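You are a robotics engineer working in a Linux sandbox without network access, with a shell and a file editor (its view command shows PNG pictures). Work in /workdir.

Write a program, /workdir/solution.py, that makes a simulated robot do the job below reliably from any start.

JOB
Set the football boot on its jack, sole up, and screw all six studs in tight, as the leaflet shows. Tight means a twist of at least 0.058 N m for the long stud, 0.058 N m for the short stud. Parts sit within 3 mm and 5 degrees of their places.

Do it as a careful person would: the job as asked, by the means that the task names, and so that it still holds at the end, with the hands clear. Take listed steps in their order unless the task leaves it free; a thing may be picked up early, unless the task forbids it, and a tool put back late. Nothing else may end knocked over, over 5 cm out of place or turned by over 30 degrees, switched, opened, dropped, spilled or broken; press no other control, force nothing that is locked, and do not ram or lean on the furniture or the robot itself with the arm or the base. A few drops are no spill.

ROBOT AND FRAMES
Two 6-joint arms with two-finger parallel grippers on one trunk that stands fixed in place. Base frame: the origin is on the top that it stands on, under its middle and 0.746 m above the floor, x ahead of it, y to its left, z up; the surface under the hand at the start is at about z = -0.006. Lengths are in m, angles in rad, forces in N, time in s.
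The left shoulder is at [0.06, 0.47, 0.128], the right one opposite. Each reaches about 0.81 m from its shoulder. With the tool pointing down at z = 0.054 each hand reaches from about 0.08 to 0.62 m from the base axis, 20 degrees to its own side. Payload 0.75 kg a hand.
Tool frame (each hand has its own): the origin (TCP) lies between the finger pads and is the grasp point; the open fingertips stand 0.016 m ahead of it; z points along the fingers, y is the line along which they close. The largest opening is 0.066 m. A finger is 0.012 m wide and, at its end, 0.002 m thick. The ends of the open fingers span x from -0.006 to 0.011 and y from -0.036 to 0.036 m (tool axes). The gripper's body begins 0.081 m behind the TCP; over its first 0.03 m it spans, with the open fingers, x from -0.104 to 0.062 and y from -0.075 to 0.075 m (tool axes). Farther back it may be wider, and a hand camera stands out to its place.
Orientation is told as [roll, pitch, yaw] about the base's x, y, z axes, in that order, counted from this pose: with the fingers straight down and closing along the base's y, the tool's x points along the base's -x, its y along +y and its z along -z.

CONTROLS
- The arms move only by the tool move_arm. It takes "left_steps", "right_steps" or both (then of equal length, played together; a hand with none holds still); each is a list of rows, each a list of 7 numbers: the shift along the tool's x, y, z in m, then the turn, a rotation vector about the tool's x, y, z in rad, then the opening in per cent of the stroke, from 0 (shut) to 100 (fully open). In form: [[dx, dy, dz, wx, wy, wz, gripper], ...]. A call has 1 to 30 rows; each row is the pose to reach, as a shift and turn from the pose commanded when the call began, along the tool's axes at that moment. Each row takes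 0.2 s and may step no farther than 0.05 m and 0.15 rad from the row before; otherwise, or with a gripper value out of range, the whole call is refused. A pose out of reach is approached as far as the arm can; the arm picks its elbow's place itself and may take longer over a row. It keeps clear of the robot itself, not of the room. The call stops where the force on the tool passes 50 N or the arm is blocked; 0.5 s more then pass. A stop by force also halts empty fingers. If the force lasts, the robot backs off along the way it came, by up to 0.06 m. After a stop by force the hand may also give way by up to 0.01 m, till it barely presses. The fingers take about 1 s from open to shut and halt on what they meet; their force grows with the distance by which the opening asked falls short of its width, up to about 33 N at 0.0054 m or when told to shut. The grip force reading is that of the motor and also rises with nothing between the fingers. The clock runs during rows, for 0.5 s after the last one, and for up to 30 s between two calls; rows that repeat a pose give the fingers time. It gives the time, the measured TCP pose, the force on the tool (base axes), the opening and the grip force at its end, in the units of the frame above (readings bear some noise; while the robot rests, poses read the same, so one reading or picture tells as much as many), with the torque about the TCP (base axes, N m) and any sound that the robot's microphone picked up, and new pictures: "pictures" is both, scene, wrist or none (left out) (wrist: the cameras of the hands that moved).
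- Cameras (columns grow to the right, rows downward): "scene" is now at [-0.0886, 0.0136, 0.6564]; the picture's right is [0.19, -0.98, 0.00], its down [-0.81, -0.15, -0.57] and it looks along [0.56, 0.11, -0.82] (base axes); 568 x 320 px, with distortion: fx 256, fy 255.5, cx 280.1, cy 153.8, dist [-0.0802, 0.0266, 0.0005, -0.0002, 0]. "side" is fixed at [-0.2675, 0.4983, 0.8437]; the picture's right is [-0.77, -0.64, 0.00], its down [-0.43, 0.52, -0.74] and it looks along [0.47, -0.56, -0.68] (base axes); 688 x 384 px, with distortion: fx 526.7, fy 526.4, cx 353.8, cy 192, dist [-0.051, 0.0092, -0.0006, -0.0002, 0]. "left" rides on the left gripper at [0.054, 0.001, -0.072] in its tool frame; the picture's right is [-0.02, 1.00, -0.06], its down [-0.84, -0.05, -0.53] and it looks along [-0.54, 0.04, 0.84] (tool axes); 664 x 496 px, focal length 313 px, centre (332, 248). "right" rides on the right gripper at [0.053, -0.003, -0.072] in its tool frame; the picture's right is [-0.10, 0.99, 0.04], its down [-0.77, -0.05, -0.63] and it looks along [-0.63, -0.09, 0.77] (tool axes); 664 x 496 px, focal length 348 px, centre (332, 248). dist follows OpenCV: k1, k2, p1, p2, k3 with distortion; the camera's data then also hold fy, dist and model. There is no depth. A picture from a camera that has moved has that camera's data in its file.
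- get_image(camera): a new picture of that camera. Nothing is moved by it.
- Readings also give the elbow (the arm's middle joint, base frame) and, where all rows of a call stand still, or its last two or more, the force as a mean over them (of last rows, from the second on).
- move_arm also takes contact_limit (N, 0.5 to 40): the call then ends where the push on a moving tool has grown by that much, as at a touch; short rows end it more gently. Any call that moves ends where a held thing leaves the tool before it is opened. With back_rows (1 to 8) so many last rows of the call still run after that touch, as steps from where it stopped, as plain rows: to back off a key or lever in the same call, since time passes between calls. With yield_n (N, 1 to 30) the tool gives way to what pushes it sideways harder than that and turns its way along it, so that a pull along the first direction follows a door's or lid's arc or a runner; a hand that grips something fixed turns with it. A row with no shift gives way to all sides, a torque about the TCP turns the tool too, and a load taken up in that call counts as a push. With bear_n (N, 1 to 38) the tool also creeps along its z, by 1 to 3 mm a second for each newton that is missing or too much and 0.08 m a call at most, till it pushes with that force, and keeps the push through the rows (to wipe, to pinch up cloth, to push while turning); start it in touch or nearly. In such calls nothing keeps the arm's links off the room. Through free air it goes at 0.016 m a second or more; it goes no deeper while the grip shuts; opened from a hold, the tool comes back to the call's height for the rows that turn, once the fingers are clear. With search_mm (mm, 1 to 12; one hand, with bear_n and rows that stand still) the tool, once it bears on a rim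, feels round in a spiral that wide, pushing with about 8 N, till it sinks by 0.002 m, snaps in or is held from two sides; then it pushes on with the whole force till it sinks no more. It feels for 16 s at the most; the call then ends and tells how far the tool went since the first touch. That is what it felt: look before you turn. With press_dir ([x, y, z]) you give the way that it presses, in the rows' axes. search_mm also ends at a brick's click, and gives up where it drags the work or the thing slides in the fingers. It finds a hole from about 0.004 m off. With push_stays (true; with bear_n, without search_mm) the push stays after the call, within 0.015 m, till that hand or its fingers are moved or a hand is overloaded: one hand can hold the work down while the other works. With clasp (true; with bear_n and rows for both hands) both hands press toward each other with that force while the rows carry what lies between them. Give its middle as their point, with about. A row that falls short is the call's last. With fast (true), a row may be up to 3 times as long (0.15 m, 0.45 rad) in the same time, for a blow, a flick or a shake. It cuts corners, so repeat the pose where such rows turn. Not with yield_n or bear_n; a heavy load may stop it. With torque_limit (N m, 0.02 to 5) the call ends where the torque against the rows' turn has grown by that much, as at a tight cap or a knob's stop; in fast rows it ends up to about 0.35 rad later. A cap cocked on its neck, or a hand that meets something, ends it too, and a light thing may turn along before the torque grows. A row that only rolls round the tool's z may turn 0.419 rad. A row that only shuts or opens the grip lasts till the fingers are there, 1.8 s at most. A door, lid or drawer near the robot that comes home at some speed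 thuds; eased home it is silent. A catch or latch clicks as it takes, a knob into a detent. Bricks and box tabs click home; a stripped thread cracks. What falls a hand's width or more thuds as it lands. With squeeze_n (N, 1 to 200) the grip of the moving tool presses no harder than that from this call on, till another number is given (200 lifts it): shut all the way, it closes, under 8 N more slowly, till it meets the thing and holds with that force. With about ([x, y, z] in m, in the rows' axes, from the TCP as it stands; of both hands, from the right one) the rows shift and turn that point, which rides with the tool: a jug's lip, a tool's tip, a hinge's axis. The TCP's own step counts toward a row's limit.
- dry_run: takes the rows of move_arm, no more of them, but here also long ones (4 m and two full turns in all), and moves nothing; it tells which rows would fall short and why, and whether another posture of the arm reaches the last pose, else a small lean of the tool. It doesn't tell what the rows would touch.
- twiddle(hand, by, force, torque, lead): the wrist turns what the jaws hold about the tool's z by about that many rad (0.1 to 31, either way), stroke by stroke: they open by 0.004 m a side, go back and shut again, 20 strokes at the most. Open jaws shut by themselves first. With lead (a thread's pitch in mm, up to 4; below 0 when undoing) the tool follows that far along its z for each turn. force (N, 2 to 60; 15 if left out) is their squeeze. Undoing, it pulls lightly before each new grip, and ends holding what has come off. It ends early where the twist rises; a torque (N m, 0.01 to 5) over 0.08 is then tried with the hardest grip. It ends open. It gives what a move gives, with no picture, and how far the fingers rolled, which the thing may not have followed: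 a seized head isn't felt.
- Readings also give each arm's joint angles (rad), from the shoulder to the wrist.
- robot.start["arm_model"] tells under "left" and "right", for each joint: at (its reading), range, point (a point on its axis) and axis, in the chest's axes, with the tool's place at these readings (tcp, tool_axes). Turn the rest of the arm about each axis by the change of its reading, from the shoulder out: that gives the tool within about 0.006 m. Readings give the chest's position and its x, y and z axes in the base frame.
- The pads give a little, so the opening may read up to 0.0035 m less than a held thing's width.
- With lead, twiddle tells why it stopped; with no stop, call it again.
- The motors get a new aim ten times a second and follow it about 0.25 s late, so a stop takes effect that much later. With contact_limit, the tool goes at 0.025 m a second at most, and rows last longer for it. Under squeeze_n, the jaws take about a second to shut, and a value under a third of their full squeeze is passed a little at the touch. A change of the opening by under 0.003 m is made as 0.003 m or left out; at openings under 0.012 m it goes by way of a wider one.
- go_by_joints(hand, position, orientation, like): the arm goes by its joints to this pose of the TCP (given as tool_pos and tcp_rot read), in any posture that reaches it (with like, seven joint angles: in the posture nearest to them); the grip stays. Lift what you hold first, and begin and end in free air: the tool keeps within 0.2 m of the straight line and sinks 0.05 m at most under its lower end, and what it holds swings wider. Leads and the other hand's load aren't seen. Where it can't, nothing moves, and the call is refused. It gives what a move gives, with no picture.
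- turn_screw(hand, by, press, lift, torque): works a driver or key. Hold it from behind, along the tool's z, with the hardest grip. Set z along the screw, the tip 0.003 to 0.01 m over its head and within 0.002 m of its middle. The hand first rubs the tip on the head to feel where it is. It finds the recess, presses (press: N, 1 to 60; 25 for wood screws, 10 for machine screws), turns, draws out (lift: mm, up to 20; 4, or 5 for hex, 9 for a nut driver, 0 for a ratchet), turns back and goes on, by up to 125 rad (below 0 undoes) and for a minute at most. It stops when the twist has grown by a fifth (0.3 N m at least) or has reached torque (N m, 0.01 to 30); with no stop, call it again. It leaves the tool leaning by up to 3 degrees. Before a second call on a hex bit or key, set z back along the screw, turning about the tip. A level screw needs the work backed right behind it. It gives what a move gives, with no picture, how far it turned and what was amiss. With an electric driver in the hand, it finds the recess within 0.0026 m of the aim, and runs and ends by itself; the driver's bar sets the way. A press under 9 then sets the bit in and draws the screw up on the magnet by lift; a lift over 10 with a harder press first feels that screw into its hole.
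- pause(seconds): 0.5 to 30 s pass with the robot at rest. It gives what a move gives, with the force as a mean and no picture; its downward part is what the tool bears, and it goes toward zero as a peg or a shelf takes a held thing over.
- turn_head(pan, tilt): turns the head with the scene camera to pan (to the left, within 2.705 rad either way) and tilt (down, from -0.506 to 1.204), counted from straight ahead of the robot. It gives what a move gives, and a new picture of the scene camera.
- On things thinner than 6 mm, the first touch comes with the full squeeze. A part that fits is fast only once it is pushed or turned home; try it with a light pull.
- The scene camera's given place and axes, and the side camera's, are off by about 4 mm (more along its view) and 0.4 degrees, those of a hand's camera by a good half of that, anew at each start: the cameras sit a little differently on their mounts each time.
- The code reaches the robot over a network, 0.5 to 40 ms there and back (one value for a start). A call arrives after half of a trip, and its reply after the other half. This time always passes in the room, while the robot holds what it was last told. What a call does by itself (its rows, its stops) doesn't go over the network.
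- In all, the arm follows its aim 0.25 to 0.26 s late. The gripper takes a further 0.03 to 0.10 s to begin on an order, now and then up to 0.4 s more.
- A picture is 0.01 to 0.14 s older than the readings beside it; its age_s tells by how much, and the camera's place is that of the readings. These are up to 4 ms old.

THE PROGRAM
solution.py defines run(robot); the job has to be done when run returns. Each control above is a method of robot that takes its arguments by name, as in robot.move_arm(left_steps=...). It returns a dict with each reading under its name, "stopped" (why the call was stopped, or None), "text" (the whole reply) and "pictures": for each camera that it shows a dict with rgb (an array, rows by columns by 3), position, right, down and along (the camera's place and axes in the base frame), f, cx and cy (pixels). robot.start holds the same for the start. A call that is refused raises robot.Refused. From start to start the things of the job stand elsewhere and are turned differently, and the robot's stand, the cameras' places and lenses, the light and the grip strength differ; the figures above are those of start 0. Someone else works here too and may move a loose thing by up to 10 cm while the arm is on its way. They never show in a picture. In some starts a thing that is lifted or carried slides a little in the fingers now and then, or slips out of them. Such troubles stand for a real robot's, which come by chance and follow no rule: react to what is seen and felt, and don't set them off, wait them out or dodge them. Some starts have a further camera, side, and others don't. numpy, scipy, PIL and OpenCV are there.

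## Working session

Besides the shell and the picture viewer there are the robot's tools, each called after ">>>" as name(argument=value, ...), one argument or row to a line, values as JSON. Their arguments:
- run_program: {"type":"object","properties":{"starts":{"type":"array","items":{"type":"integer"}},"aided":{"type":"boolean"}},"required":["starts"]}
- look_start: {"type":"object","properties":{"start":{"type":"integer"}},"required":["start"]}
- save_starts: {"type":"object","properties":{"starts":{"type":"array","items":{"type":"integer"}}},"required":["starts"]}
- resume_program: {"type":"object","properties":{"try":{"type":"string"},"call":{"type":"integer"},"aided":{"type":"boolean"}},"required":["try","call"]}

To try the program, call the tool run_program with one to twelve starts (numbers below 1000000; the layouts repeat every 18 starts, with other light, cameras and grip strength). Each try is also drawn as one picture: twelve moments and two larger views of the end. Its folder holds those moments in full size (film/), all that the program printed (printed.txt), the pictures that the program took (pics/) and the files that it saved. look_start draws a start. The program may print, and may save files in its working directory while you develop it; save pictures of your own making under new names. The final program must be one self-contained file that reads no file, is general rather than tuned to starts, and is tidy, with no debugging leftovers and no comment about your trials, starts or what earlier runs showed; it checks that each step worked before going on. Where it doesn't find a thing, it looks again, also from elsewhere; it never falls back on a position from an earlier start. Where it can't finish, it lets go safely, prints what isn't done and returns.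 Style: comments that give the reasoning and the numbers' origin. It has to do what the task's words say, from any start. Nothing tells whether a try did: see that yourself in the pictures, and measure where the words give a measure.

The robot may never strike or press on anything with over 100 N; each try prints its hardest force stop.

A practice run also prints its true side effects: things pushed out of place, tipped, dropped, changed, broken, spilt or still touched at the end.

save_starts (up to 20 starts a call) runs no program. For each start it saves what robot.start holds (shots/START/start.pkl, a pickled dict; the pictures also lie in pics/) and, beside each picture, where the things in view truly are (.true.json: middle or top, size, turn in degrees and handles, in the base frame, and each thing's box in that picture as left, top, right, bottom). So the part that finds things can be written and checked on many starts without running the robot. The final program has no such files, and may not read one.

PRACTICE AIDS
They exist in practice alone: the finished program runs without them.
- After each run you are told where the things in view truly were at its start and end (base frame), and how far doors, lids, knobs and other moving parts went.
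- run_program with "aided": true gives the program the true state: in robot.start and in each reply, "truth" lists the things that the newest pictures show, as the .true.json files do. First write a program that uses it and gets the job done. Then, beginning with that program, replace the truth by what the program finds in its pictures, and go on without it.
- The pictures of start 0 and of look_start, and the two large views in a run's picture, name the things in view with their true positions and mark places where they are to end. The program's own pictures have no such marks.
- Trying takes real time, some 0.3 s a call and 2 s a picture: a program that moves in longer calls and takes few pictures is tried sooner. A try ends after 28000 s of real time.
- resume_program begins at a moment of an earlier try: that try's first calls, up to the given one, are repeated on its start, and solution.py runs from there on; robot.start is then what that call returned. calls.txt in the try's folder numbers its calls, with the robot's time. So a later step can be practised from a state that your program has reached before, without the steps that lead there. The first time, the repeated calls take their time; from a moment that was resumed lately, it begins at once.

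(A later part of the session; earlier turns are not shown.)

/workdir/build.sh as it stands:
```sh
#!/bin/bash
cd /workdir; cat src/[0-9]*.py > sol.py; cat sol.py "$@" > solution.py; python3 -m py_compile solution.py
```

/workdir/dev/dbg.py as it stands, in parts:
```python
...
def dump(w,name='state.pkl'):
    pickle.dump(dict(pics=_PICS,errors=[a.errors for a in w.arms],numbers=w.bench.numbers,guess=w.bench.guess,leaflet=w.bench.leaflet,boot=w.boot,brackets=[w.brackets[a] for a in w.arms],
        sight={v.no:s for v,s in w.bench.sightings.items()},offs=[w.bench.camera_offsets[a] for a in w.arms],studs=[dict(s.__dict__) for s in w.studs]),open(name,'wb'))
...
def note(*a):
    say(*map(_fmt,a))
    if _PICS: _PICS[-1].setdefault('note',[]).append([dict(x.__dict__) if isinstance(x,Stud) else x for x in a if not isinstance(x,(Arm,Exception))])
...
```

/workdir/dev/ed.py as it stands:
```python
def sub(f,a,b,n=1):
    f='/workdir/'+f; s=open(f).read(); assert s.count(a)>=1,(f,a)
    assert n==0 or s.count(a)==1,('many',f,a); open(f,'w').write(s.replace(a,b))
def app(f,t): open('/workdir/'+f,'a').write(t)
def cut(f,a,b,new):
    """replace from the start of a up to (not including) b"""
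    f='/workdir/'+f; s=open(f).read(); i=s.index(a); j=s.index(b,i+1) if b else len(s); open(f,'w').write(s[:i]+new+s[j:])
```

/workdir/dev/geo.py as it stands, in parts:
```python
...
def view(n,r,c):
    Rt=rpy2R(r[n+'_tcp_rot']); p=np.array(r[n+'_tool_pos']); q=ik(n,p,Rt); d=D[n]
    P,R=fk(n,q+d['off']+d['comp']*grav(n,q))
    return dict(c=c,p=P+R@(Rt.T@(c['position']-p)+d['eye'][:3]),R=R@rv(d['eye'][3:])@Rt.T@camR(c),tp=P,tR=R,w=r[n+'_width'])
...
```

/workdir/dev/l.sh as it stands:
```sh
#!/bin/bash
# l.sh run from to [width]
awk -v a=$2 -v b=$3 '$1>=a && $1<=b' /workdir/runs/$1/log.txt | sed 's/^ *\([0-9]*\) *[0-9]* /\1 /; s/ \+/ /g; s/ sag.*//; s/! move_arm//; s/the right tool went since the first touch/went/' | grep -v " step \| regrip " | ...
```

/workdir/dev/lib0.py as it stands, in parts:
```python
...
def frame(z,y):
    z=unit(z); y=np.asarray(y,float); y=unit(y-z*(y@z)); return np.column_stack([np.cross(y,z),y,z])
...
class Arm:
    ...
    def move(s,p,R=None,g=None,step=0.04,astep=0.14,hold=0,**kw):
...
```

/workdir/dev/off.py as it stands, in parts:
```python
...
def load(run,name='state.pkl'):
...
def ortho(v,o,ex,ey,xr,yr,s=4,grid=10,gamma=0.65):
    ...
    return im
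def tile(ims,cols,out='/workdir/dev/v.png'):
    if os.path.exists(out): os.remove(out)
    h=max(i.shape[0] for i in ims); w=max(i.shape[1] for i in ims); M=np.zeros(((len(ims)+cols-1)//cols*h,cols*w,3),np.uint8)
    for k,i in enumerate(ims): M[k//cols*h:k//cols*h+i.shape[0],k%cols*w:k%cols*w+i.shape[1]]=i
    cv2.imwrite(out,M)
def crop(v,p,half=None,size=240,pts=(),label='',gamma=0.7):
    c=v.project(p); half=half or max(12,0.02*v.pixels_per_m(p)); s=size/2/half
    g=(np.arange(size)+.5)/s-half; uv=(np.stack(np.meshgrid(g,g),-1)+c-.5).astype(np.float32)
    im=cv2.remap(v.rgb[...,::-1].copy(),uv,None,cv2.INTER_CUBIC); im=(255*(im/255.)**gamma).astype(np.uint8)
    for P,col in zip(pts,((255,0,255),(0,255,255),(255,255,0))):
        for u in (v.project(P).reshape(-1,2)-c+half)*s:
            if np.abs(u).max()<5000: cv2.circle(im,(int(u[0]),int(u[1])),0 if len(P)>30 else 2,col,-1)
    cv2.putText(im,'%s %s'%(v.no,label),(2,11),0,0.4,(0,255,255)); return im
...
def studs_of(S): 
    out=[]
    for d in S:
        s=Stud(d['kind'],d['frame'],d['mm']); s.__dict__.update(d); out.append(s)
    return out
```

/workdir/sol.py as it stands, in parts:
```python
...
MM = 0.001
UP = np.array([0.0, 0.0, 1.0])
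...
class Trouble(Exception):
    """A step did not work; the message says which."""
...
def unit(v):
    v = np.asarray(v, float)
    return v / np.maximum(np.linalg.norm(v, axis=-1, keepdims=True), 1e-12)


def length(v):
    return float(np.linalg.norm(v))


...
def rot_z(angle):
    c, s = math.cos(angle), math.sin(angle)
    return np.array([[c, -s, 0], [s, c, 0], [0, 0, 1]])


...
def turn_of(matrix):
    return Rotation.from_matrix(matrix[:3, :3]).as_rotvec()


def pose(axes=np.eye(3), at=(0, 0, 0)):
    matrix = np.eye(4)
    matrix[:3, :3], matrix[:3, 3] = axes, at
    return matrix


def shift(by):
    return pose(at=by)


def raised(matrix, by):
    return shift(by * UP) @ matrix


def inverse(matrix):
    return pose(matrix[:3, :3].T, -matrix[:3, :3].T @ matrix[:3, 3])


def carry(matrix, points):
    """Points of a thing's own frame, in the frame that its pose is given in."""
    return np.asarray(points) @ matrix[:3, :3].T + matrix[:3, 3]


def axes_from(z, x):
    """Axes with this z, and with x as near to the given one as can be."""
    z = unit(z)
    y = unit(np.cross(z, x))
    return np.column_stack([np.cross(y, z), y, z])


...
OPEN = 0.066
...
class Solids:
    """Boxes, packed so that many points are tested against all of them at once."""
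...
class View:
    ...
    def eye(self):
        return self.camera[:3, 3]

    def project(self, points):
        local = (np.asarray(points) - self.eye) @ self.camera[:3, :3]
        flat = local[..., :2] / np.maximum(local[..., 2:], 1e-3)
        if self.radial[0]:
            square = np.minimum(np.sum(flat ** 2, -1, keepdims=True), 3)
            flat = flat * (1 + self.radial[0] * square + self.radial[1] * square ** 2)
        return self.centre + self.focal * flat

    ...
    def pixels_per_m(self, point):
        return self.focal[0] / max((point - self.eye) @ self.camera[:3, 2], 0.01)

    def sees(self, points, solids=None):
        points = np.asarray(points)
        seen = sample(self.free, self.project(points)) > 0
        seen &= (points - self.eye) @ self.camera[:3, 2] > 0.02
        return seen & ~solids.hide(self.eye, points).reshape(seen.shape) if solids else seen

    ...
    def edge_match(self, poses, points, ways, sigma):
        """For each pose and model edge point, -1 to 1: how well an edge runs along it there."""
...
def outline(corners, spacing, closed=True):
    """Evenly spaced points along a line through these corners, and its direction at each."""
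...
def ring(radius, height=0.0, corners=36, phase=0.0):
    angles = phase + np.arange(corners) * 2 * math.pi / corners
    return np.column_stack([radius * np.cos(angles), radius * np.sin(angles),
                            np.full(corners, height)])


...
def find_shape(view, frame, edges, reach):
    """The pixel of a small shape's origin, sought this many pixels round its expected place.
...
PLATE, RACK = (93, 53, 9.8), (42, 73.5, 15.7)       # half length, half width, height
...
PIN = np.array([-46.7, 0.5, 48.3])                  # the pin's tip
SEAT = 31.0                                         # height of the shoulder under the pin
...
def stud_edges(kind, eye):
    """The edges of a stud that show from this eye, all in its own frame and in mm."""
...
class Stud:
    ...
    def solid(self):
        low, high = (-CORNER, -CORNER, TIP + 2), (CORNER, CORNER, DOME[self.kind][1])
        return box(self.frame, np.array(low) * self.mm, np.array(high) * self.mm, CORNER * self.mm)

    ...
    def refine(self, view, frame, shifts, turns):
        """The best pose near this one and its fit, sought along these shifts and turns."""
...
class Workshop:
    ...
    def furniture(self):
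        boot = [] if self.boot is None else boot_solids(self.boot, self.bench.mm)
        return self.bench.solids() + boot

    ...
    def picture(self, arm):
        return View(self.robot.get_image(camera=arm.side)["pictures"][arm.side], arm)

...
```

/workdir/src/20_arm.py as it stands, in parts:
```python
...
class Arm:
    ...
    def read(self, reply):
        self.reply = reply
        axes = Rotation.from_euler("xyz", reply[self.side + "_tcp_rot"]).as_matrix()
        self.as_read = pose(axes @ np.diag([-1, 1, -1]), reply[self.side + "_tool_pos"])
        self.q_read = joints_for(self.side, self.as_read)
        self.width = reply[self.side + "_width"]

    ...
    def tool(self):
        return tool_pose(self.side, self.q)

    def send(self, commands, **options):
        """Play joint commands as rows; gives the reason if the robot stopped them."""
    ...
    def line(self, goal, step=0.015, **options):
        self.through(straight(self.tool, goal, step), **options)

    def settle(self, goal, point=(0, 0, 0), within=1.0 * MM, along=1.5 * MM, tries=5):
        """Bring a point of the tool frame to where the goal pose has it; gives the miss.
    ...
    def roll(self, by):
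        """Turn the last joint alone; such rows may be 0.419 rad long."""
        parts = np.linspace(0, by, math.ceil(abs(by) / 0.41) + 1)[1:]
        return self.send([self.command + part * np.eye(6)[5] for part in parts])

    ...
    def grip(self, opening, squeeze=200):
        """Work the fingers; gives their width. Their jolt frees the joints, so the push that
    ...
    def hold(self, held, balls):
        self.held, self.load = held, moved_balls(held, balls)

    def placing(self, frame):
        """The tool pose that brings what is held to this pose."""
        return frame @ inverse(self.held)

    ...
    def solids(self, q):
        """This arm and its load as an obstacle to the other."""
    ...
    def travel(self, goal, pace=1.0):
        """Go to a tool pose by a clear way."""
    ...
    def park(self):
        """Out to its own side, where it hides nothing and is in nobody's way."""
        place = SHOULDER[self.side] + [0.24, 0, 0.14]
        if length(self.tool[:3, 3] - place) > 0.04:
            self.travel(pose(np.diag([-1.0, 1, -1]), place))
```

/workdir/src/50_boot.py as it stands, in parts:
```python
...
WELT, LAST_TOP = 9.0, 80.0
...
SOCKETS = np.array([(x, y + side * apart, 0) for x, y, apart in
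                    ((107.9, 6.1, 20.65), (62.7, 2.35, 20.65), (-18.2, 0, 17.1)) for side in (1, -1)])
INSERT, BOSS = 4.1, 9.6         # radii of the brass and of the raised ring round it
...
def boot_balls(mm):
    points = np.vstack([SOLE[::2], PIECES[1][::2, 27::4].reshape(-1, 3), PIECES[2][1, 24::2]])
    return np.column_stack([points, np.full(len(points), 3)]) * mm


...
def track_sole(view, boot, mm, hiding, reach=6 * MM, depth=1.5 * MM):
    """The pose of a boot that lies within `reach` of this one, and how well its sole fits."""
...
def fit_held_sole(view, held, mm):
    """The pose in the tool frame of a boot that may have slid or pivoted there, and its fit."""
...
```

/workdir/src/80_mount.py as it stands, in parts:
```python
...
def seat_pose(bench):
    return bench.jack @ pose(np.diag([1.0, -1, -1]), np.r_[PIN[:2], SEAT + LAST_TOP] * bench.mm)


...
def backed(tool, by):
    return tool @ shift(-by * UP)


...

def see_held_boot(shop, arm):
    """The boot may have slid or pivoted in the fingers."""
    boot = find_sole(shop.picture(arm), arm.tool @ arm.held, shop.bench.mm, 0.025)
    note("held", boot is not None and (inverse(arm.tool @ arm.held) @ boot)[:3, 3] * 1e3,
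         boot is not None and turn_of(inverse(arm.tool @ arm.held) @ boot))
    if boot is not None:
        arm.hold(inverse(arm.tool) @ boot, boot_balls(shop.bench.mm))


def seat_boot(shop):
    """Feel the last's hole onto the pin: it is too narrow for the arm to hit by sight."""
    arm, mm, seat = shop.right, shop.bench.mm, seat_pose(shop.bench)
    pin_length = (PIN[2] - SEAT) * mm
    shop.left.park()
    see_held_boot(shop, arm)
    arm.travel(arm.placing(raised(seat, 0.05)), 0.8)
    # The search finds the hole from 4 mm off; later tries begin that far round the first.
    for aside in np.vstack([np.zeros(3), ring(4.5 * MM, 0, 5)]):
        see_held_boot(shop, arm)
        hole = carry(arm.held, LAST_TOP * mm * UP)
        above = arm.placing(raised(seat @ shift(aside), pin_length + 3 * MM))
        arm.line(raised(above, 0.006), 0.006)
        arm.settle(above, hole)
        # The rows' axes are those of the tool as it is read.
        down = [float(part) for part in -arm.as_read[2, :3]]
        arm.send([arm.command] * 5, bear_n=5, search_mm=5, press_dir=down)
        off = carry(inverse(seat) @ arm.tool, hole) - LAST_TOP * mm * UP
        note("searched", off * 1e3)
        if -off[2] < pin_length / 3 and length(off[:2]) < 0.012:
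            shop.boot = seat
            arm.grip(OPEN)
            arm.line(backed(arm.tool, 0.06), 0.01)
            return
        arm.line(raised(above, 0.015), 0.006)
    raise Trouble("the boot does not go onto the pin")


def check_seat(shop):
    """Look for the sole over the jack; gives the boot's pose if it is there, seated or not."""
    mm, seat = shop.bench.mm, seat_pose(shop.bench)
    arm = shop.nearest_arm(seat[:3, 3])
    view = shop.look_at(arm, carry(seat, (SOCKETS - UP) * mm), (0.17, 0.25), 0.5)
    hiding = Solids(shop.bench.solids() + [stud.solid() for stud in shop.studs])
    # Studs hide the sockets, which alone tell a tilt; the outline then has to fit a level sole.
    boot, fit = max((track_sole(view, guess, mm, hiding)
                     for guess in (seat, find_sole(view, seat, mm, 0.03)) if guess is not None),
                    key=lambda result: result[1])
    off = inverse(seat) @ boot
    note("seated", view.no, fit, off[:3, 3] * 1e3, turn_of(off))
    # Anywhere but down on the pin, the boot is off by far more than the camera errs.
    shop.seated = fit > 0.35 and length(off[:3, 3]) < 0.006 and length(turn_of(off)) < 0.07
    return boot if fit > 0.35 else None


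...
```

```bash
cd /workdir && cat > /tmp/e.py <<'E'
import sys; sys.path.insert(0,'/workdir/dev')
from ed import *
f='src/80_mount.py'
cut(f,'def see_held_boot(','def check_seat(','''def see_held_boot(shop, arm):
    """Follow the boot in the fingers; gives where the last's hole is in the tool frame."""
    held, fit = fit_held_sole(shop.picture(arm), arm.held, shop.bench.mm)
    note("held", fit, (held @ inverse(arm.held))[:3, 3] * 1e3, turn_of(held @ inverse(arm.held)))
    if fit > 0.2:       # half of the sole is out of the picture, so a good fit is 0.3 to 0.4
        arm.hold(held, boot_balls(shop.bench.mm))
    return carry(arm.held, LAST_TOP * shop.bench.mm * UP)


def seat_boot(shop):
    """Feel the last's hole onto the pin: it is too narrow for the arm to hit by sight."""
    arm, mm, seat = shop.right, shop.bench.mm, seat_pose(shop.bench)
    pin_length = (PIN[2] - SEAT) * mm
    shop.left.park()
    see_held_boot(shop, arm)
    arm.travel(arm.placing(raised(seat, 0.05)), 0.8)
    # The search finds the hole from 4 mm off; later tries begin nearly that far round the first.
    for aside in np.vstack([np.zeros((3, 3)), ring(3 * MM, 0, 4)]):
        see_held_boot(shop, arm)
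        arm.line(arm.placing(raised(seat @ shift(aside), pin_length + 0.01)), 0.006)
        hole = see_held_boot(shop, arm)
        above = arm.placing(raised(seat @ shift(aside), pin_length + 3 * MM))
        miss = arm.settle(above, hole)
        # The rows' axes are those of the tool as it is read.
        down = [float(part) for part in -arm.as_read[2, :3]]
        arm.send([arm.command] * 5, bear_n=5, search_mm=5, press_dir=down)
        off = carry(inverse(seat) @ arm.tool, see_held_boot(shop, arm)) - LAST_TOP * mm * UP
        note("searched", off * 1e3, miss * 1e3)
        if -off[2] < pin_length / 3 and length(off[:2]) < 0.008:
            shop.boot = seat
            arm.grip(OPEN)
            arm.line(backed(arm.tool, 0.06), 0.01)
            return
        arm.line(raised(arm.tool, 0.015 + max(0, pin_length + off[2])), 0.006)
    raise Trouble("the boot does not go onto the pin")


''')
E
python3 /tmp/e.py; ./build.sh dev/dbg.py; dev/l.sh 027_start14 128 150 130;  dev/l.sh 027_start14 780 935 170 | grep -v socket
```

```text
128 inspect 46 long 1.485 [ 121.18 -259.4 0.19] est y-179 t89 | truth ('long ', [0.122, -0.26, 0.003], -179.0, 90) 0.722
128 checkpoint 128 cleared
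131 boot 0.872 0.004
133 boot close 0.763 0.001
136  ['stopped in row 7 (left hand): the held thing left the tool; the commanded pose is now the measured one'] ('left', [0.264, 0
136 TROUBLE the left arm was stopped in row 7 (left hand): the held thing left the tool; the commanded pose is now the measured on
140 seated 49 0.085 [-7.36 5.71 -3.71] [0. 0. 0.01]
144 boot 0.888 0.005
146 boot close 0.774 0.000
827 readings 0.197 0.058 0.096 6.192
833 standing 103 0.358 0.363 [ 0.15 -0.04 6.37] gap 0.903 -0.006 est y119 t0 | truth ('long ', [0.268, 0.06, 0.113], 149.0, 0)
833 TIGHT long 5 6.192
833 checkpoint 833 next stud
833 plan left 4 slant 63.000
836 pick 105 left long 1.203 [-1.08 0.13 1.03] 1.074 est y4 t89 | truth ('long ', [0.315, -0.022, 0.003], 5.0, 90)
839 gripped [ 0.37 -0.17 0.83] 0.015
843 in hand 106 0.327 0.315 [ 0.01 0.44 -0.32] [-0.07 0.01 0.06] est y2 t0 | truth ('long ', [0.236, 0.097, 0.141], 91.0, 1)
847  ['stopped in row 4 (left hand): the held thing left the tool; the commanded pose is now the measured one'] ('left', [0.2305, 0.0802, 0.1171], [0.796, 0.105, 0.0, 2.2
849 TROUBLE the left arm was stopped in row 4 (left hand): the held thing left the tool; the commanded pose is now the measured one
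849 checkpoint 849 started
853 standing 107 0.187 0.261 [ 0.13 -0.16 3.17] gap -2.297 -0.324 est y143 t0 | truth ('long ', [0.268, 0.061, 0.113], 150.0, 0)
860 TROUBLE the fingers have no hold on the standing stud
860 checkpoint 860 started
864 standing 109 0.190 0.240 [ 0.32 -0.16 3.3 ] gap -2.166 -0.262 est y88 t0 | truth ('long ', [0.268, 0.061, 0.113], 150.0, 0)
871 TROUBLE the fingers have no hold on the standing stud
871 checkpoint 871 started
875 standing 111 0.201 0.265 [-0.01 -0.19 3.23] gap -2.238 -0.555 est y95 t0 | truth ('long ', [0.268, 0.061, 0.113], 150.0, 0)
884 TROUBLE the fingers have no hold on the standing stud
884 checkpoint 884 started
888 standing 113 0.201 0.277 [ 0.15 -0.12 3.2 ] gap -2.259 -0.258 est y145 t0 | truth ('long ', [0.268, 0.061, 0.113], 150.0, 0)
898 TROUBLE the fingers have no hold on the standing stud
898 checkpoint 898 started
902 standing 115 0.205 0.230 [ 0.27 -0.12 3.47] gap -1.990 -0.171 est y141 t0 | truth ('long ', [0.268, 0.061, 0.113], 150.0, 0)
910 TROUBLE the fingers have no hold on the standing stud
910 checkpoint 910 started
914 standing 117 0.218 0.251 [ 0.29 -0.16 3.19] gap -2.276 -0.136 est y84 t0 | truth ('long ', [0.268, 0.061, 0.113], 150.0, 0)
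921 TROUBLE the fingers have no hold on the standing stud
921 checkpoint 921 started
925 standing 119 0.230 0.258 [ 0.31 -0.17 3.29] gap -2.177 -0.169 est y86 t0 | truth ('long ', [0.268, 0.061, 0.113], 150.0, 0)
931 TROUBLE the fingers have no hold on the standing stud
```

```bash
cd /workdir && dev/l.sh 027_start11 760 806 190 | grep -v "socket\|checkp"; dev/l.sh 027_start12 700 777 190 | grep -v "socket\|checkp" | head -16; cat > dev/t32.py <<'E'
from off import *
# run:view,view ... : crops of the noted stud with its fitted edges
ims=[]
for a in sys.argv[1:]:
    run,nos=a.split(':'); w,V,S=load(run)
    for n in map(int,nos.split(',')):
        v=V[n]; ds=[x for nn in v.note for x in nn if isinstance(x,dict)] or [x for nn in V[n+1].note for x in nn if isinstance(x,dict)]
        s=studs_of(ds[:1])[0]
        P=carry(s.frame,stud_edges(s.kind,carry(inverse(s.frame),v.eye)/s.mm)[0]*s.mm)
        ims.append(np.hstack([crop(v,s.place,size=190,label=run[9:]),crop(v,s.place,size=190,pts=[P])]))
tile(ims,3)
E
```

```text
764 gripped [-0.09 -0.78 0.05] 0.015
767 in hand 80 0.374 0.370 [0.25 0.03 0. ] [-0. -0. 0.01] est y106 t3 | truth ('long ', [0.211, 0.03, 0.119], -164.0, 3)
775 down [ 0.12 -0.33 1.18] [1.62 2.43 1.41] w15.0 g31 F[-1. 1.6 5.8] T[-0.02 -0.05 -0.16]
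777 in hand 81 0.369 0.375 [ 0.16 -0.05 0.02] [-0.01 0. 0.02] est y94 t0 | truth ('long ', [0.255, 0.043, 0.11], -176.0, 1)
777 caught? [-4.23 1.87 -1.93]
779 in hand 82 0.337 0.312 [ 0.89 -0.25 0.13] [ 0.03 -0. 0.13] est y104 t0 | truth ('long ', [0.255, 0.043, 0.111], -176.0, 1)
779 pulled 1.611 [ 0.29 -0.36 1.19]
788 standing 83 0.265 0.210 [ 1.83 1.87 10.06] gap 4.794 -0.157 est y115 t0 | truth ('long ', [0.255, 0.044, 0.11], -176.0, 0)
799  ['heard: thud'] ('left', [0.2551, 0.0431, 0.1173], [1.154, 0.415, 0.0, 1.361, -0.028, 1.365, 2.576])
802 TROUBLE the fingers have no hold on the standing stud
806 standing 85 0.164 0.234 [ 0.24 -0.11 3.59] gap -1.678 -0.400 est y138 t0 | truth ('long ', [0.284, 0.036, 0.105], -46.0, 0)
701 pick 74 left long 1.247 [-0.41 0.88 0.04] 1.292 est y11 t89 | truth ('long ', [0.369, -0.038, 0.002], 11.0, 90)
708 gripped [-0.23 0.12 0.17] 0.015
711 in hand 75 0.188 0.207 [-0.39 -0.91 0.88] [-0.09 0. -0.25] est y69 t0 | truth ('long ', [0.224, 0.058, 0.139], -169.0, 7)
715 down [-0.89 -0.08 0.13] [ 1.53 -0.21 3.21] w13.1 g33 F[-0.1 1.3 9.2] T[0.11 0.02 0.01]
717 in hand 76 0.247 0.296 [ 0.45 -0.44 0.49] [-0.12 0.01 0.39] est y76 t8 | truth ('long ', [0.249, 0.044, 0.115], 177.0, 8)
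717 caught? [-5.32 1.57 0.15]
719 in hand 77 0.273 0.266 [-0.07 -0.22 0.17] [-0.01 0. -0.03] est y74 t8 | truth ('long ', [0.249, 0.044, 0.12], 176.0, 8)
719 pulled 5.320 [ 0.48 -0.37 5.25]
723 in hand 78 0.341 0.327 [ 0.08 0.53 -0.39] [ 0.01 -0. 0.23] est y98 t0 | truth ('long ', [0.223, 0.053, 0.135], -172.0, 1)
727 down [ 0.92 -0.3 0.11] [ 0.51 -2.31 3.56] w13.1 g33 F[-1.4 4.9 11.5] T[ 0.05 -0.01 -0.05]
729 in hand 79 0.319 0.318 [ 0.35 -0.33 0.09] [ 0.01 -0. -0. ] est y82 t1 | truth ('long ', [0.247, 0.042, 0.115], 172.0, 2)
729 caught? [-3.89 -0.81 1.25]
731 in hand 80 0.330 0.326 [-0.45 0.15 0.06] [ 0. -0. 0.01] est y82 t1 | truth ('long ', [0.247, 0.043, 0.12], 172.0, 1)
731 pulled 4.915 [0.38 0.69 4.78]
735 in hand 81 0.341 0.331 [ 0.04 -0.01 -0.01] [-0.01 0. -0. ] est y97 t0 | truth ('long ', [0.223, 0.054, 0.135], -173.0, 1)
742 down [ 0.02 0.16 -0.49] [ 2.74 -2.57 3.53] w13.1 g33 F[-1.9 -1.8 9. ] T[ 0.02 -0.18 0.16]
```

```bash
cd /workdir/dev && python3 t32.py 027_start14:105,106,107 027_start12:75,76,78 027_start11:80,81,83; sed -n '844,851p' ../runs/027_start14/calls.txt | cut -c1-250
```

```text
844 1415.1 s move_arm
845 1416.4 s move_arm
846 1417.3 s move_arm
847 1419.1 s move_arm
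848 1420.4 s move_arm
849 1422.1 s move_arm
850 1425.9 s move_arm
851 1425.9 s get_image
```

View /workdir/dev/v.png

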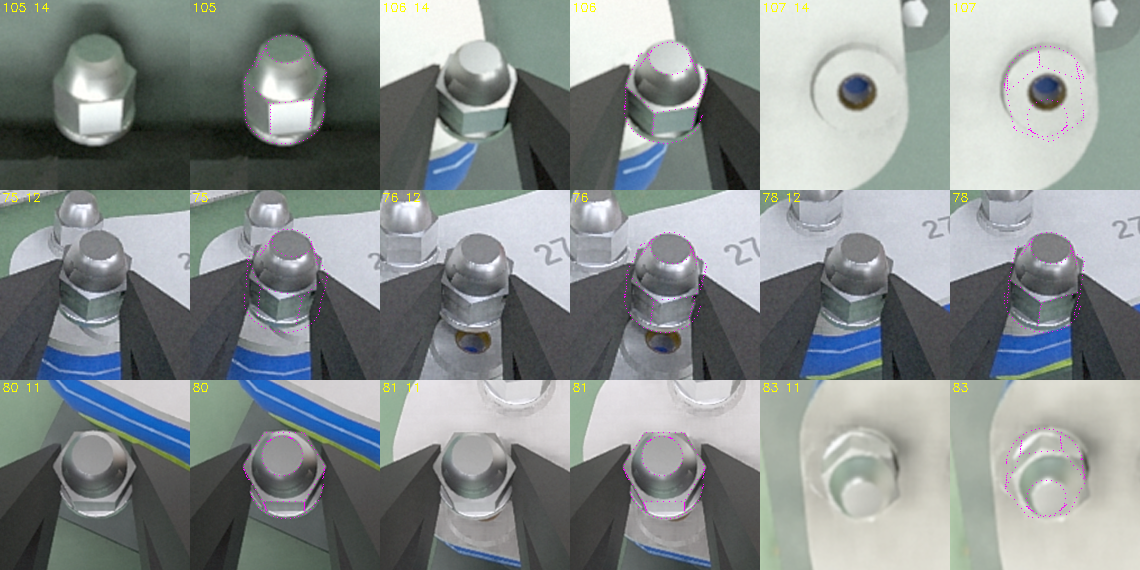

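```bash
cd /workdir && nproc && cat > dev/t33.py <<'E'
from off import *
import glob,multiprocessing as mp
def fit(stud,view,frame):
    sight = axes_from(frame[:3, 3] - view.eye, view.tool[:3, 1])
    shifts = [[0.4 * MM], [1.2 * MM], [2 * MM]] * sight.T
    turns = np.array([0.15 * frame[:3, 2], 0.08 * view.tool[:3, 1]])
    starts = [shift(view.tool[:3,:3] @ by*MM) @ frame @ pose(rot_z(spin)) for by in ([0,0,0],[0,0,4],[-4,0,3]) for spin in (-0.3, 0, 0.3)]
    a, fa = max((stud.refine(view, s, shifts, turns[:1]) for s in starts), key=lambda r: r[1])
    a, fa = stud.refine(view, a, shifts*.6, turns[:1]*.6)
    b, fb = stud.refine(view, a, shifts*.6, turns*.6)
    return a,fa,b,fb
def one(run):
    w,V,S=load(run); out=[]
    for k,v in enumerate(V):
        if v.note and v.note[0][0]=='in hand' and V[k-1].note[0][0]=='pick':
            s=studs_of([v.note[0][-1]])[0]; f=v.tool@v.held
            a,fa,b,fb=fit(s,v,f); sight=axes_from(f[:3,3]-v.eye,v.tool[:3,1])
            dn=[n for n in v.note if n[0]=='down']; c=[n for n in V[k+1].note if n[0]=='caught?']
            d=(a-f)[:3,3]@sight*1e3
            out.append((run[9:],v.no,s.kind[0],v.note[0][2],fa,fb-fa,d,turn_of(inverse(f)@a)[2],dn[0][2] if dn else np.full(3,np.nan),c[0][1] if c else np.full(3,np.nan),math.degrees(math.acos(-v.held[2,2]))))
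    return out
if __name__=='__main__':
    R=sum(mp.Pool(4).map(one,[os.path.basename(r) for r in sorted(glob.glob('../runs/%s_*'%sys.argv[1]))]),[]); pickle.dump(R,open('/tmp/ih.pkl','wb'))
    for k in 'sl':
        D=np.array([r[6] for r in R if r[2]==k]); print(k,len(D),np.median(D,0),np.median(abs(D-np.median(D,0)),0)*1.48)
    for r in R:
        if abs(r[6][2])>3 or not length(r[9][:2])<1.5: print(*r[:3],'%.2f %.2f %.2f'%r[3:6],r[6],'%.2f'%r[7],r[8],r[9],'%d'%r[10])
E
cd dev; OMP_NUM_THREADS=1 python3 t33.py 027
```

```text
2
s 48 [ 0.06  0.08 -0.14] [0.31 0.53 1.1 ]
l 26 [-0.04 -0.19 -0.74] [0.4  0.59 2.19]
10 111 l 0.19 0.26 0.02 [-0.16 -0.65  4.68] 0.49 [0.03 0.87 2.72] [-0.41  0.7   2.96] 54
11 56 s 0.40 0.41 0.00 [-0.29  0.43  0.92] -0.73 [1.56 3.98 1.06] [-3.11  3.29 -0.1 ] 54
11 80 l 0.37 0.38 -0.01 [-0.26  0.07 -0.75] 0.01 [1.62 2.43 1.41] [-4.23  1.87 -1.93] 46
12 40 s 0.18 0.24 0.00 [ 0.44 -0.91  4.73] 0.19 [ 1.38  0.61 -0.63] [ 0.35  0.06 -0.76] 54
12 75 l 0.19 0.31 -0.00 [ 0.01 -1.72  4.64] 0.24 [ 1.53 -0.21  3.21] [-5.32  1.57  0.15] 72
14 88 s 0.35 0.42 0.01 [-0.6  -2.29  3.99] -0.17 [ 1.63 -0.7   2.25] [1.05 0.19 2.21] 54
14 95 l 0.28 0.28 0.02 [ 0.56 -1.11 -3.2 ] -0.08 [-0.43  1.23 -0.07] [-1.51  0.46 -1.09] 54
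14 106 l 0.33 0.32 0.04 [-0.18  0.27 -1.72] 0.05 [nan nan nan] [nan nan nan] 63
15 92 l 0.34 0.32 0.03 [-0.35 -0.7  -2.87] 0.07 [-0.08  1.13  2.48] [-1.95 -0.27  0.92] 54
16 49 s 0.33 0.33 0.07 [-0.12  0.35 -0.64] -0.03 [2.04 1.88 0.92] [ 1.3  -3.85 -0.37] 63
16 73 l 0.38 0.38 0.01 [-0.01 -0.27 -3.73] 0.04 [ 0.15  1.2  -0.94] [ 0.27  0.2  -0.06] 63
17 46 s 0.34 0.37 0.03 [-0.6  -0.37 -3.01] 0.00 [ 0.55 -0.01  0.29] [-0.58  0.28 -0.19] 54
17 60 s 0.47 0.47 0.01 [-0.36 -0.08 -0.18] 0.00 [1.86 0.6  0.03] [-2.24  0.95 -4.12] 72
6 62 l 0.36 0.38 -0.02 [-0.28 -0.87 -1.44] 0.04 [1.33 2.72 1.37] [-4.27  1.54 -0.86] 54
6 72 l 0.35 0.36 -0.00 [ 0.07 -0.52 -3.16] 0.14 [ 0.24 -0.38  0.98] [ 0.5  -0.25 -0.19] 54
7 87 l 0.22 0.26 0.04 [0.36 0.08 4.39] 0.05 [3.53 1.28 6.58] [-0.34  0.57  3.56] 72
8 131 s 0.35 0.35 0.04 [0.26 0.29 1.91] -0.03 [ 1.77 -3.35  1.13] [-4.16  2.97 -0.68] 54
```

```bash
cd /workdir
dev/l.sh 027_start29 95 112 200;  dev/l.sh 027_start29 535 660 150 | grep -v socket | head -20; dev/l.sh 027_start8 95 240 200
```

```text
96 inspect 26 long 1.280 [ 345.21 -283.53 -1.77] est y-89 t89 | truth ('long ', [0.344, -0.285, -0.001], -90.0, 90) 0.616
103 nudged right [37.42 -6.6 0. ] [-1.47 0.93 0.46] [-0.23 0.64 -0.73] est y-150 t89 | truth ('short', [0.28, -0.094, 0.008], 154.0, 90)
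105  ['stopped in row 6 (right hand): the force on the tool passed its limit at 62 N (the readings are from after the'] ('right', [0.2646, -0.1196, 0.0397], [0.747, 0.25, 0.0, 2.091, 0.956, 0.81, 0.23
105 TROUBLE the right arm was stopped in row 6 (right hand): the force on the tool passed its limit at 62 N (the readings are from after the stop); the commanded pose is now the measured one
536 inspect 88 long 0.404 [286.05 48.95 7.61] est y170 t89 | truth ('footb', [0.254, -0.022, 0.06], -99.0, 0) 0.030
539 inspect 89 long 0.631 [ 397.72 -280.52 -1.77] est y82 t89 | truth ('long ', [0.344, -0.285, -0.001], -90.0, 90) 0.001
541 inspect 90 long 0.603 [ 397.74 -280.45 -1.77] est y81 t89 | truth ('long ', [0.344, -0.285, -0.001], -90.0, 90) 0.022
543 inspect 91 long 0.603 [ 397.61 -281.31 -1.77] est y81 t89 | truth ('long ', [0.344, -0.285, -0.001], -90.0, 90) 0.032
543 TROUBLE no short stud lies within reach
564 inspect 101 long 0.514 [ 307.74 -189.17 -1.77] est y-102 t89 | truth ('short', [0.28, -0.094, 0.008], -149.0, 90) 0.019
566 inspect 102 long 0.448 [ 310.95 -185.18 13.26] est y71 t89 | truth ('short', [0.28, -0.094, 0.008], -149.0, 90) 0.011
568 inspect 103 long 0.683 [ 400.4 -283.79 -1.77] est y-9 t89 | truth ('long ', [0.344, -0.285, -0.001], -90.0, 90) 0.001
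570 inspect 104 long 0.472 [ 403. -287.17 -1.77] est y84 t89 | truth ('long ', [0.344, -0.285, -0.001], -90.0, 90) 0.010
572 inspect 105 long 0.549 [ 403. -287.16 -1.77] est y84 t89 | truth ('long ', [0.344, -0.285, -0.001], -90.0, 90) 0.049
574 inspect 106 long 0.372 [234.07 -68.22 7.61] est y147 t89 | truth ('short', [0.28, -0.094, 0.008], -149.0, 90) 0.011
576 inspect 107 long 0.477 [ 295.73 -248.15 -1.77] est y172 t89 | truth ('long ', [0.344, -0.285, -0.001], -90.0, 90) 0.023
578 inspect 108 long 0.500 [ 295.6 -250.26 13.26] est y172 t89 | truth ('long ', [0.344, -0.285, -0.001], -90.0, 90) 0.052
580 inspect 109 long 0.429 [ 292.13 -256.17 17.81] est y-83 t179 | truth ('long ', [0.344, -0.285, -0.001], -90.0, 90) 0.002
580 TROUBLE no short stud lies within reach
601 inspect 119 long 0.398 [236.04 -59.99 9.31] est y-97 t118 | truth ('short', [0.28, -0.094, 0.008], -149.0, 90) 0.032
603 inspect 120 long 0.538 [ 395.15 -287.33 -1.77] est y-19 t89 | truth ('long ', [0.344, -0.285, -0.001], -90.0, 90) 0.012
606 inspect 121 long 0.467 [ 395.16 -287.33 -1.77] est y-19 t89 | truth ('long ', [0.344, -0.285, -0.001], -90.0, 90) 0.048
608 inspect 122 long 0.416 [ 395.13 -287.31 -1.77] est y-19 t89 | truth ('long ', [0.344, -0.285, -0.001], -90.0, 90) 0.025
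610 inspect 123 long 0.528 [ 306.48 -190.2 -1.77] est y74 t89 | truth ('short', [0.28, -0.094, 0.008], -149.0, 90) 0.008
95 inspect 39 short 0.490 [ 336.43 -261.53 18.97] est y84 t89 | truth ('short', [0.308, -0.163, 0.005], 40.0, 90) 0.016
97 inspect 40 short 1.274 [ 204.36 -313.39 3.93] est y115 t89 | truth ('short', [0.198, -0.314, 0.005], 116.0, 90) 0.255
106  ['stopped in row 7 (right hand): the force on the tool passed its limit at 50 N (the readings are from after the'] ('right', [0.2843, -0.1712, 0.0321], [0.885, 0.265, 0.0, 1.911, 0.094, 1.014, -2
106 TROUBLE the right arm was stopped in row 7 (right hand): the force on the tool passed its limit at 50 N (the readings are from after the stop); the commanded pose is now the measured one
128 inspect 50 short 1.584 [ 315.33 -161.6 3.93] est y40 t89 | truth ('short', [0.308, -0.163, 0.005], 40.0, 90) 0.599
131 pick 51 right short 1.664 [-0.44 -0.62 0.04] 1.713 est y148 t89 | truth ('short', [0.368, -0.079, 0.005], 149.0, 90)
136 gripped [0.13 0.4 0.66] 0.015
144 inspect 52 short 1.661 [170.26 -84.2 3.93] est y-150 t89 | truth ('short', [0.167, -0.084, 0.005], -150.0, 90) 0.661
146 pick 53 right long 1.127 [-0.12 -0.17 -0.03] 1.287 est y-50 t89 | truth ('long ', [0.287, -0.052, 0.015], -51.0, 90)
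153 gripped [-0.03 0.8 0.35] 0.014
161 inspect 54 long 1.194 [ 144.77 -185.27 3.93] est y-28 t89 | truth ('long ', [0.141, -0.185, 0.005], -29.0, 90) 0.529
163 pick 55 right short 1.330 [-0.7 0.43 -0.26] 1.388 est y39 t89 | truth ('short', [0.308, -0.163, 0.005], 40.0, 90)
170 gripped [-0.43 -0.58 -8.65] 0.002
172 TROUBLE the fingers did not close on the short stud
193 inspect 65 short 1.562 [ 330.42 -164.81 3.93] est y42 t89 | truth ('short', [0.323, -0.166, 0.005], 42.0, 90) 0.537
195 pick 66 right short 1.719 [-1.19 -0.36 0.1 ] 1.616 est y42 t89 | truth ('short', [0.323, -0.166, 0.005], 42.0, 90)
202 gripped [ 0.03 -0.61 -9.65] 0.008
204 TROUBLE the fingers did not close on the short stud
225 inspect 76 short 1.465 [ 329.22 -166.04 3.93] est y42 t89 | truth ('short', [0.322, -0.167, 0.005], 42.0, 90) 0.535
234 nudged right [38. 0. 0.] [-31.93 5.1 -2.1 ] [ 0.04 0.05 -1. ] est y42 t89 | truth ('short', [0.323, -0.166, 0.005], 40.0, 90)
237 inspect 77 short 1.164 [ 370.19 -173.14 3.93] est y65 t89 | truth ('short', [0.364, -0.174, 0.005], 65.0, 90) 0.160
239 pick 78 right short 1.614 [0.02 0.33 0.13] 1.228 est y64 t89 | truth ('short', [0.364, -0.174, 0.005], 65.0, 90)
```

```bash
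cd /workdir/dev && cat > t34.py <<'E'
from off import *
# run:view,.. whole pictures with the solids drawn in
ims=[]
for a in sys.argv[2:]:
    run,nos=a.split(':'); w,V,S=load(run)
    for n in map(int,nos.split(',')):
        v=V[n]; im=(255*(v.rgb[...,::-1]/255.)**.75).astype(np.uint8).copy(); w.boot=v.boot
        for fr,h,r in w.furniture():
            if h.max()>.15: continue
            for ax in range(3):
                for s1 in(1,-1):
                    for s2 in(1,-1):
                        P=np.roll(np.column_stack([np.linspace(-1,1,12),[s1]*12,[s2]*12]),ax,1)*h; P=carry(fr,P)
                        for u in v.project(P[(P-v.eye)@v.camera[:3,2]>.02]):
                            if np.abs(u).max()<2000: cv2.circle(im,(int(u[0]),int(u[1])),1,(255,0,255),-1)
        cv2.putText(im,'%s %d'%(run,v.no),(2,20),0,0.7,(0,255,255)); k=float(sys.argv[1]); ims.append(cv2.resize(im,None,fx=k,fy=k,interpolation=cv2.INTER_AREA))
tile(ims,3 if len(ims)!=4 else 2)
E
python3 t34.py .8 027_start8:55,76 027_start29:27,28
```

```text
(no output)
```

View /workdir/dev/v.png

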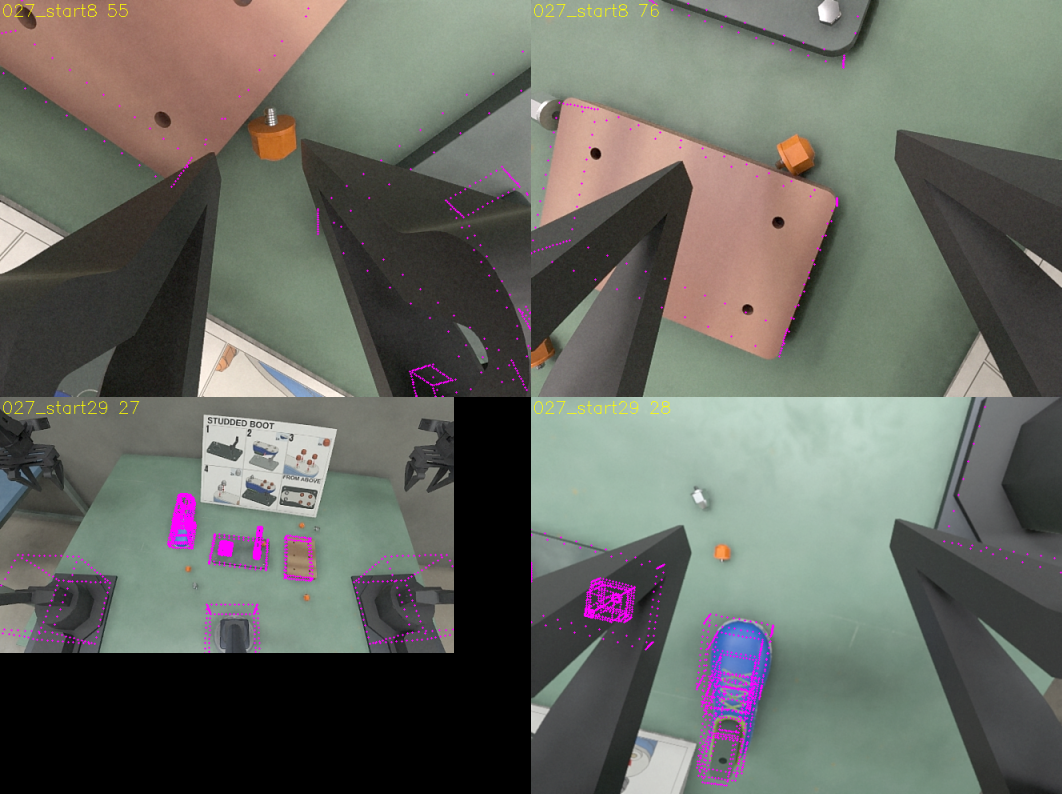

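```bash
cd /workdir/dev && cat > t35.py <<'E'
from off import *
import glob
ims=[]
for r in sorted(glob.glob('../runs/027_*')):
    run=os.path.basename(r); w,V,S=load(run); b=w.bench
    out=[]
    for frame,size in ((b.rack,RACK),(b.jack,PLATE)):
      for ax,sg in ((0,-1),(0,1),(1,-1),(1,1)):
        ds=np.arange(-8,12,.25); t=np.linspace(-.7,.7,40)*size[1-ax]
        P=np.zeros((40,3)); P[:,ax]=sg*size[ax]; P[:,1-ax]=t; P[:,2]=size[2]; W=np.tile(np.eye(3)[1-ax],(40,1))
        poses=np.array([frame@shift(np.eye(3)[ax]*sg*d*b.mm) for d in ds])
        sc=sum((v.edge_match(poses,P*b.mm,W,.8)*v.sees(carry(frame,P*b.mm))).sum(1) for v in V[1:13] if v.arm)
        out.append(ds[sc.argmax()])
    print(run[9:],'%.3f'%b.numbers[4],np.array(out))
    if run.endswith('t8'):
        for n in (76,50): ims.append(ortho(V[n],carry(b.rack,[0,0,RACK[2]*b.mm]),b.rack[:3,0]*b.numbers[4],b.rack[:3,1]*b.numbers[4],(-90,60),(0,90),3))
tile(ims,2)
E
python3 t35.py
```

```text
10 0.994 [ 5.25  5.25 -2.   -2.    0.    0.5   0.75  1.  ]
11 0.957 [ 5.25  5.5  -1.75 -1.5   0.    1.    0.    1.75]
12 0.973 [ 5.25  5.25 -1.75 -1.75  0.    0.25  0.25  1.25]
13 0.971 [ 5.25  5.25 -1.75 -1.5  -0.25  0.    0.75  1.25]
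14 0.993 [ 5.25  5.25 -1.75 -1.75 -0.25  0.25  0.5   1.25]
15 0.987 [ 5.25  5.5  -2.   -2.    0.    0.    0.5   0.75]
16 0.962 [ 5.25  5.25 -2.   -1.75 -0.25  0.    0.5   1.25]
17 0.990 [ 5.25  5.5  -2.   -1.75 -0.25  0.25  0.25  1.5 ]
29 0.957 [ 5.25  5.25 -2.   -1.75 -0.25  0.75  0.25  1.75]
6 0.942 [ 5.25  5.25 -2.   -1.75 -0.25  0.75  0.25  1.75]
7 0.941 [ 5.25  5.25 -1.75 -1.75  0.25 -0.25  0.25  1.25]
8 0.958 [ 5.25  5.5  -2.   -2.    0.5  -0.25  0.25  1.5 ]
```

View /workdir/dev/v.png

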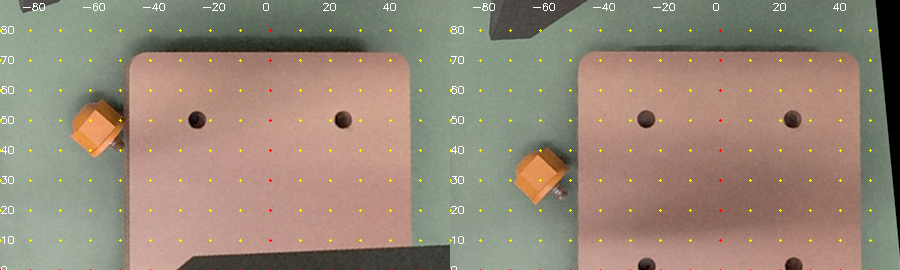

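```bash
cd /workdir/dev && cat > t36.py <<'E'
from off import *
ims=[]
for run in ('027_start29','027_start10'):
    w,V,S=load(run); b=w.bench; c=carry(b.jack,np.array([57,-5,55])*b.mm)
    pts=carry(b.jack,np.array([(57,-50,100),(57,40,100),(57,0,10),(57,0,65)])*b.mm)
    vs=[v for v in V if v.arm and v.boot is not None and v.boot[2,2]>0 and v.sees(pts).all()]
    key=lambda v,d: unit(v.eye-c)@b.jack[:3,:3]@unit(d)-1.5*length(v.eye-c)
    for d in ([1,0,.3],[0,-1,.3],[0,0,1]):
        v=max(vs,key=lambda v:key(v,d)); P=[]
        for fr,h,r in b.solids()[-8:-4]:
            for ax in range(3):
                for s1 in(1,-1):
                    for s2 in(1,-1): P.append(carry(fr,np.roll(np.column_stack([np.linspace(-1,1,24),[s1]*24,[s2]*24]),ax,1)*h))
        ims.append(crop(v,c,half=.075*v.pixels_per_m(c),size=380,pts=[np.vstack(P)],gamma=.55))
tile(ims,3)
E
python3 t36.py
```

```text
(no output)
```

View /workdir/dev/v.png

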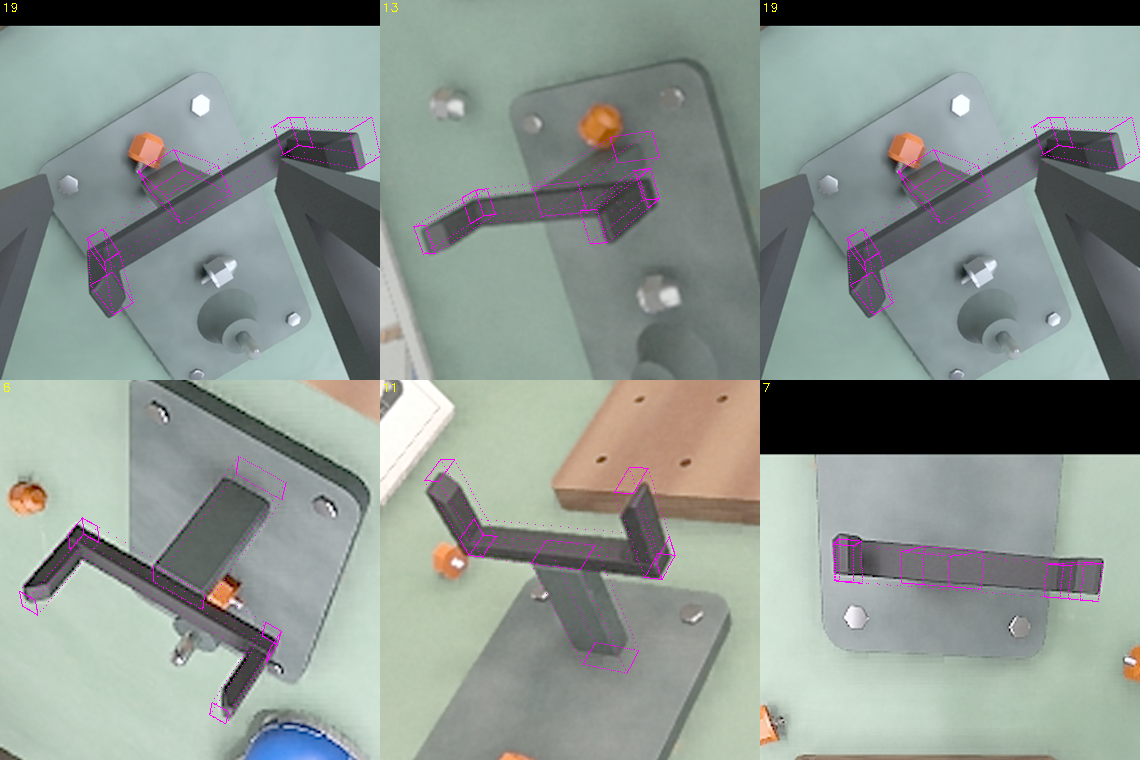

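```bash
cd /workdir && grep -n "opening = \|\.travel(" src/*.py | grep -v "^src/20" | cut -c1-140 && cat > dev/t37.py <<'E'
from off import *
import glob
A=[]
for r in ('027_start14','027_start11','027_start7','027_start6'):
    w,V,S=load(r); mm=w.bench.mm; out=[]
    for k,v in enumerate(V):
        for n in v.note:
            if n[0]=='standing':
                s=n[-1]; f=[]
                for u in V[k-1:k+1]:
                    b,_=track_sole(u,u.boot,mm,Solids([x.solid() for x in studs_of(u.studs)]))
                    f.append(find_shape(u,b@shift(SOCKETS[s['socket']]*mm),outline(ring(INSERT*mm),.6*MM),2)[1])
                out.append('%s%d/%d'%(s['kind'][0],f[0]*100,f[1]*100))
    print(r,*out)
E
cd dev; python3 t37.py
```

```text
src/70_workshop.py:70:        arm.opening = OPEN
src/70_workshop.py:82:                arm.travel(tool)
src/70_workshop.py:108:            arm.travel(tool)
src/80_mount.py:59:    arm.opening = OPEN
src/80_mount.py:60:    arm.travel(backed(shop.boot @ grip, 0.05))
src/80_mount.py:110:    arm.opening = OPEN
src/80_mount.py:111:    arm.travel(backed(boot @ take, 0.06))
src/80_mount.py:130:    giver.travel(giver.placing(meeting_place(shop, seating_grip(shop))), 0.8)
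src/80_mount.py:158:    arm.travel(arm.placing(raised(seat, 0.05)), 0.8)
src/84_fetch.py:46:        arm.opening = OPEN
src/84_fetch.py:154:    arm.opening = opening
src/84_fetch.py:155:    arm.travel(raised(stud.frame @ grip, HOVER))
src/84_fetch.py:202:    stud, grip, opening = shop.in_hand, inverse(arm.held), arm.width + 0.012
src/84_fetch.py:207:    arm.travel(raised(tool, HOVER))
src/84_fetch.py:243:    arm.opening = PUSHING
src/84_fetch.py:244:    arm.travel(raised(start, HOVER))
src/86_screw.py:64:        arm.travel(peeking(arm.placing(stud_in(shop, socket, spin))))
src/86_screw.py:119:    arm.opening = OPEN
src/86_screw.py:121:    arm.travel(at_roll(arm, over(stud, DOME[stud.kind][1] * stud.mm + 0.008), first))
src/86_screw.py:220:    arm.opening = SPINNING
src/90_run.py:60:        arm.travel(raised(choice[0], 0.05))
027_start14 s7/0 s17/19 s-1/4 s16/17 s18/14 s14/23 s0/14 s20/17 l6/12 l18/19 l86/85 l85/85 l85/86 l84/85 l85/85 l86/85 l85/85
027_start11 s1/9 s12/14 s5/0 s13/27 s9/1 s20/15 s6/1 s24/13 l11/11 l15/15 l6/26 l83/79 l3/5 l18/9 l17/13 l13/17
027_start7 s14/8 s10/22 s-1/7 s15/13 s10/16 s10/14 s7/12 s12/13 l10/4 l10/17 l3/15 l14/31
027_start6 s13/5 s16/20 s12/-3 s18/18 s11/1 s13/13 s5/-9 s17/16 l11/0 l12/23 l12/4 l27/15
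```

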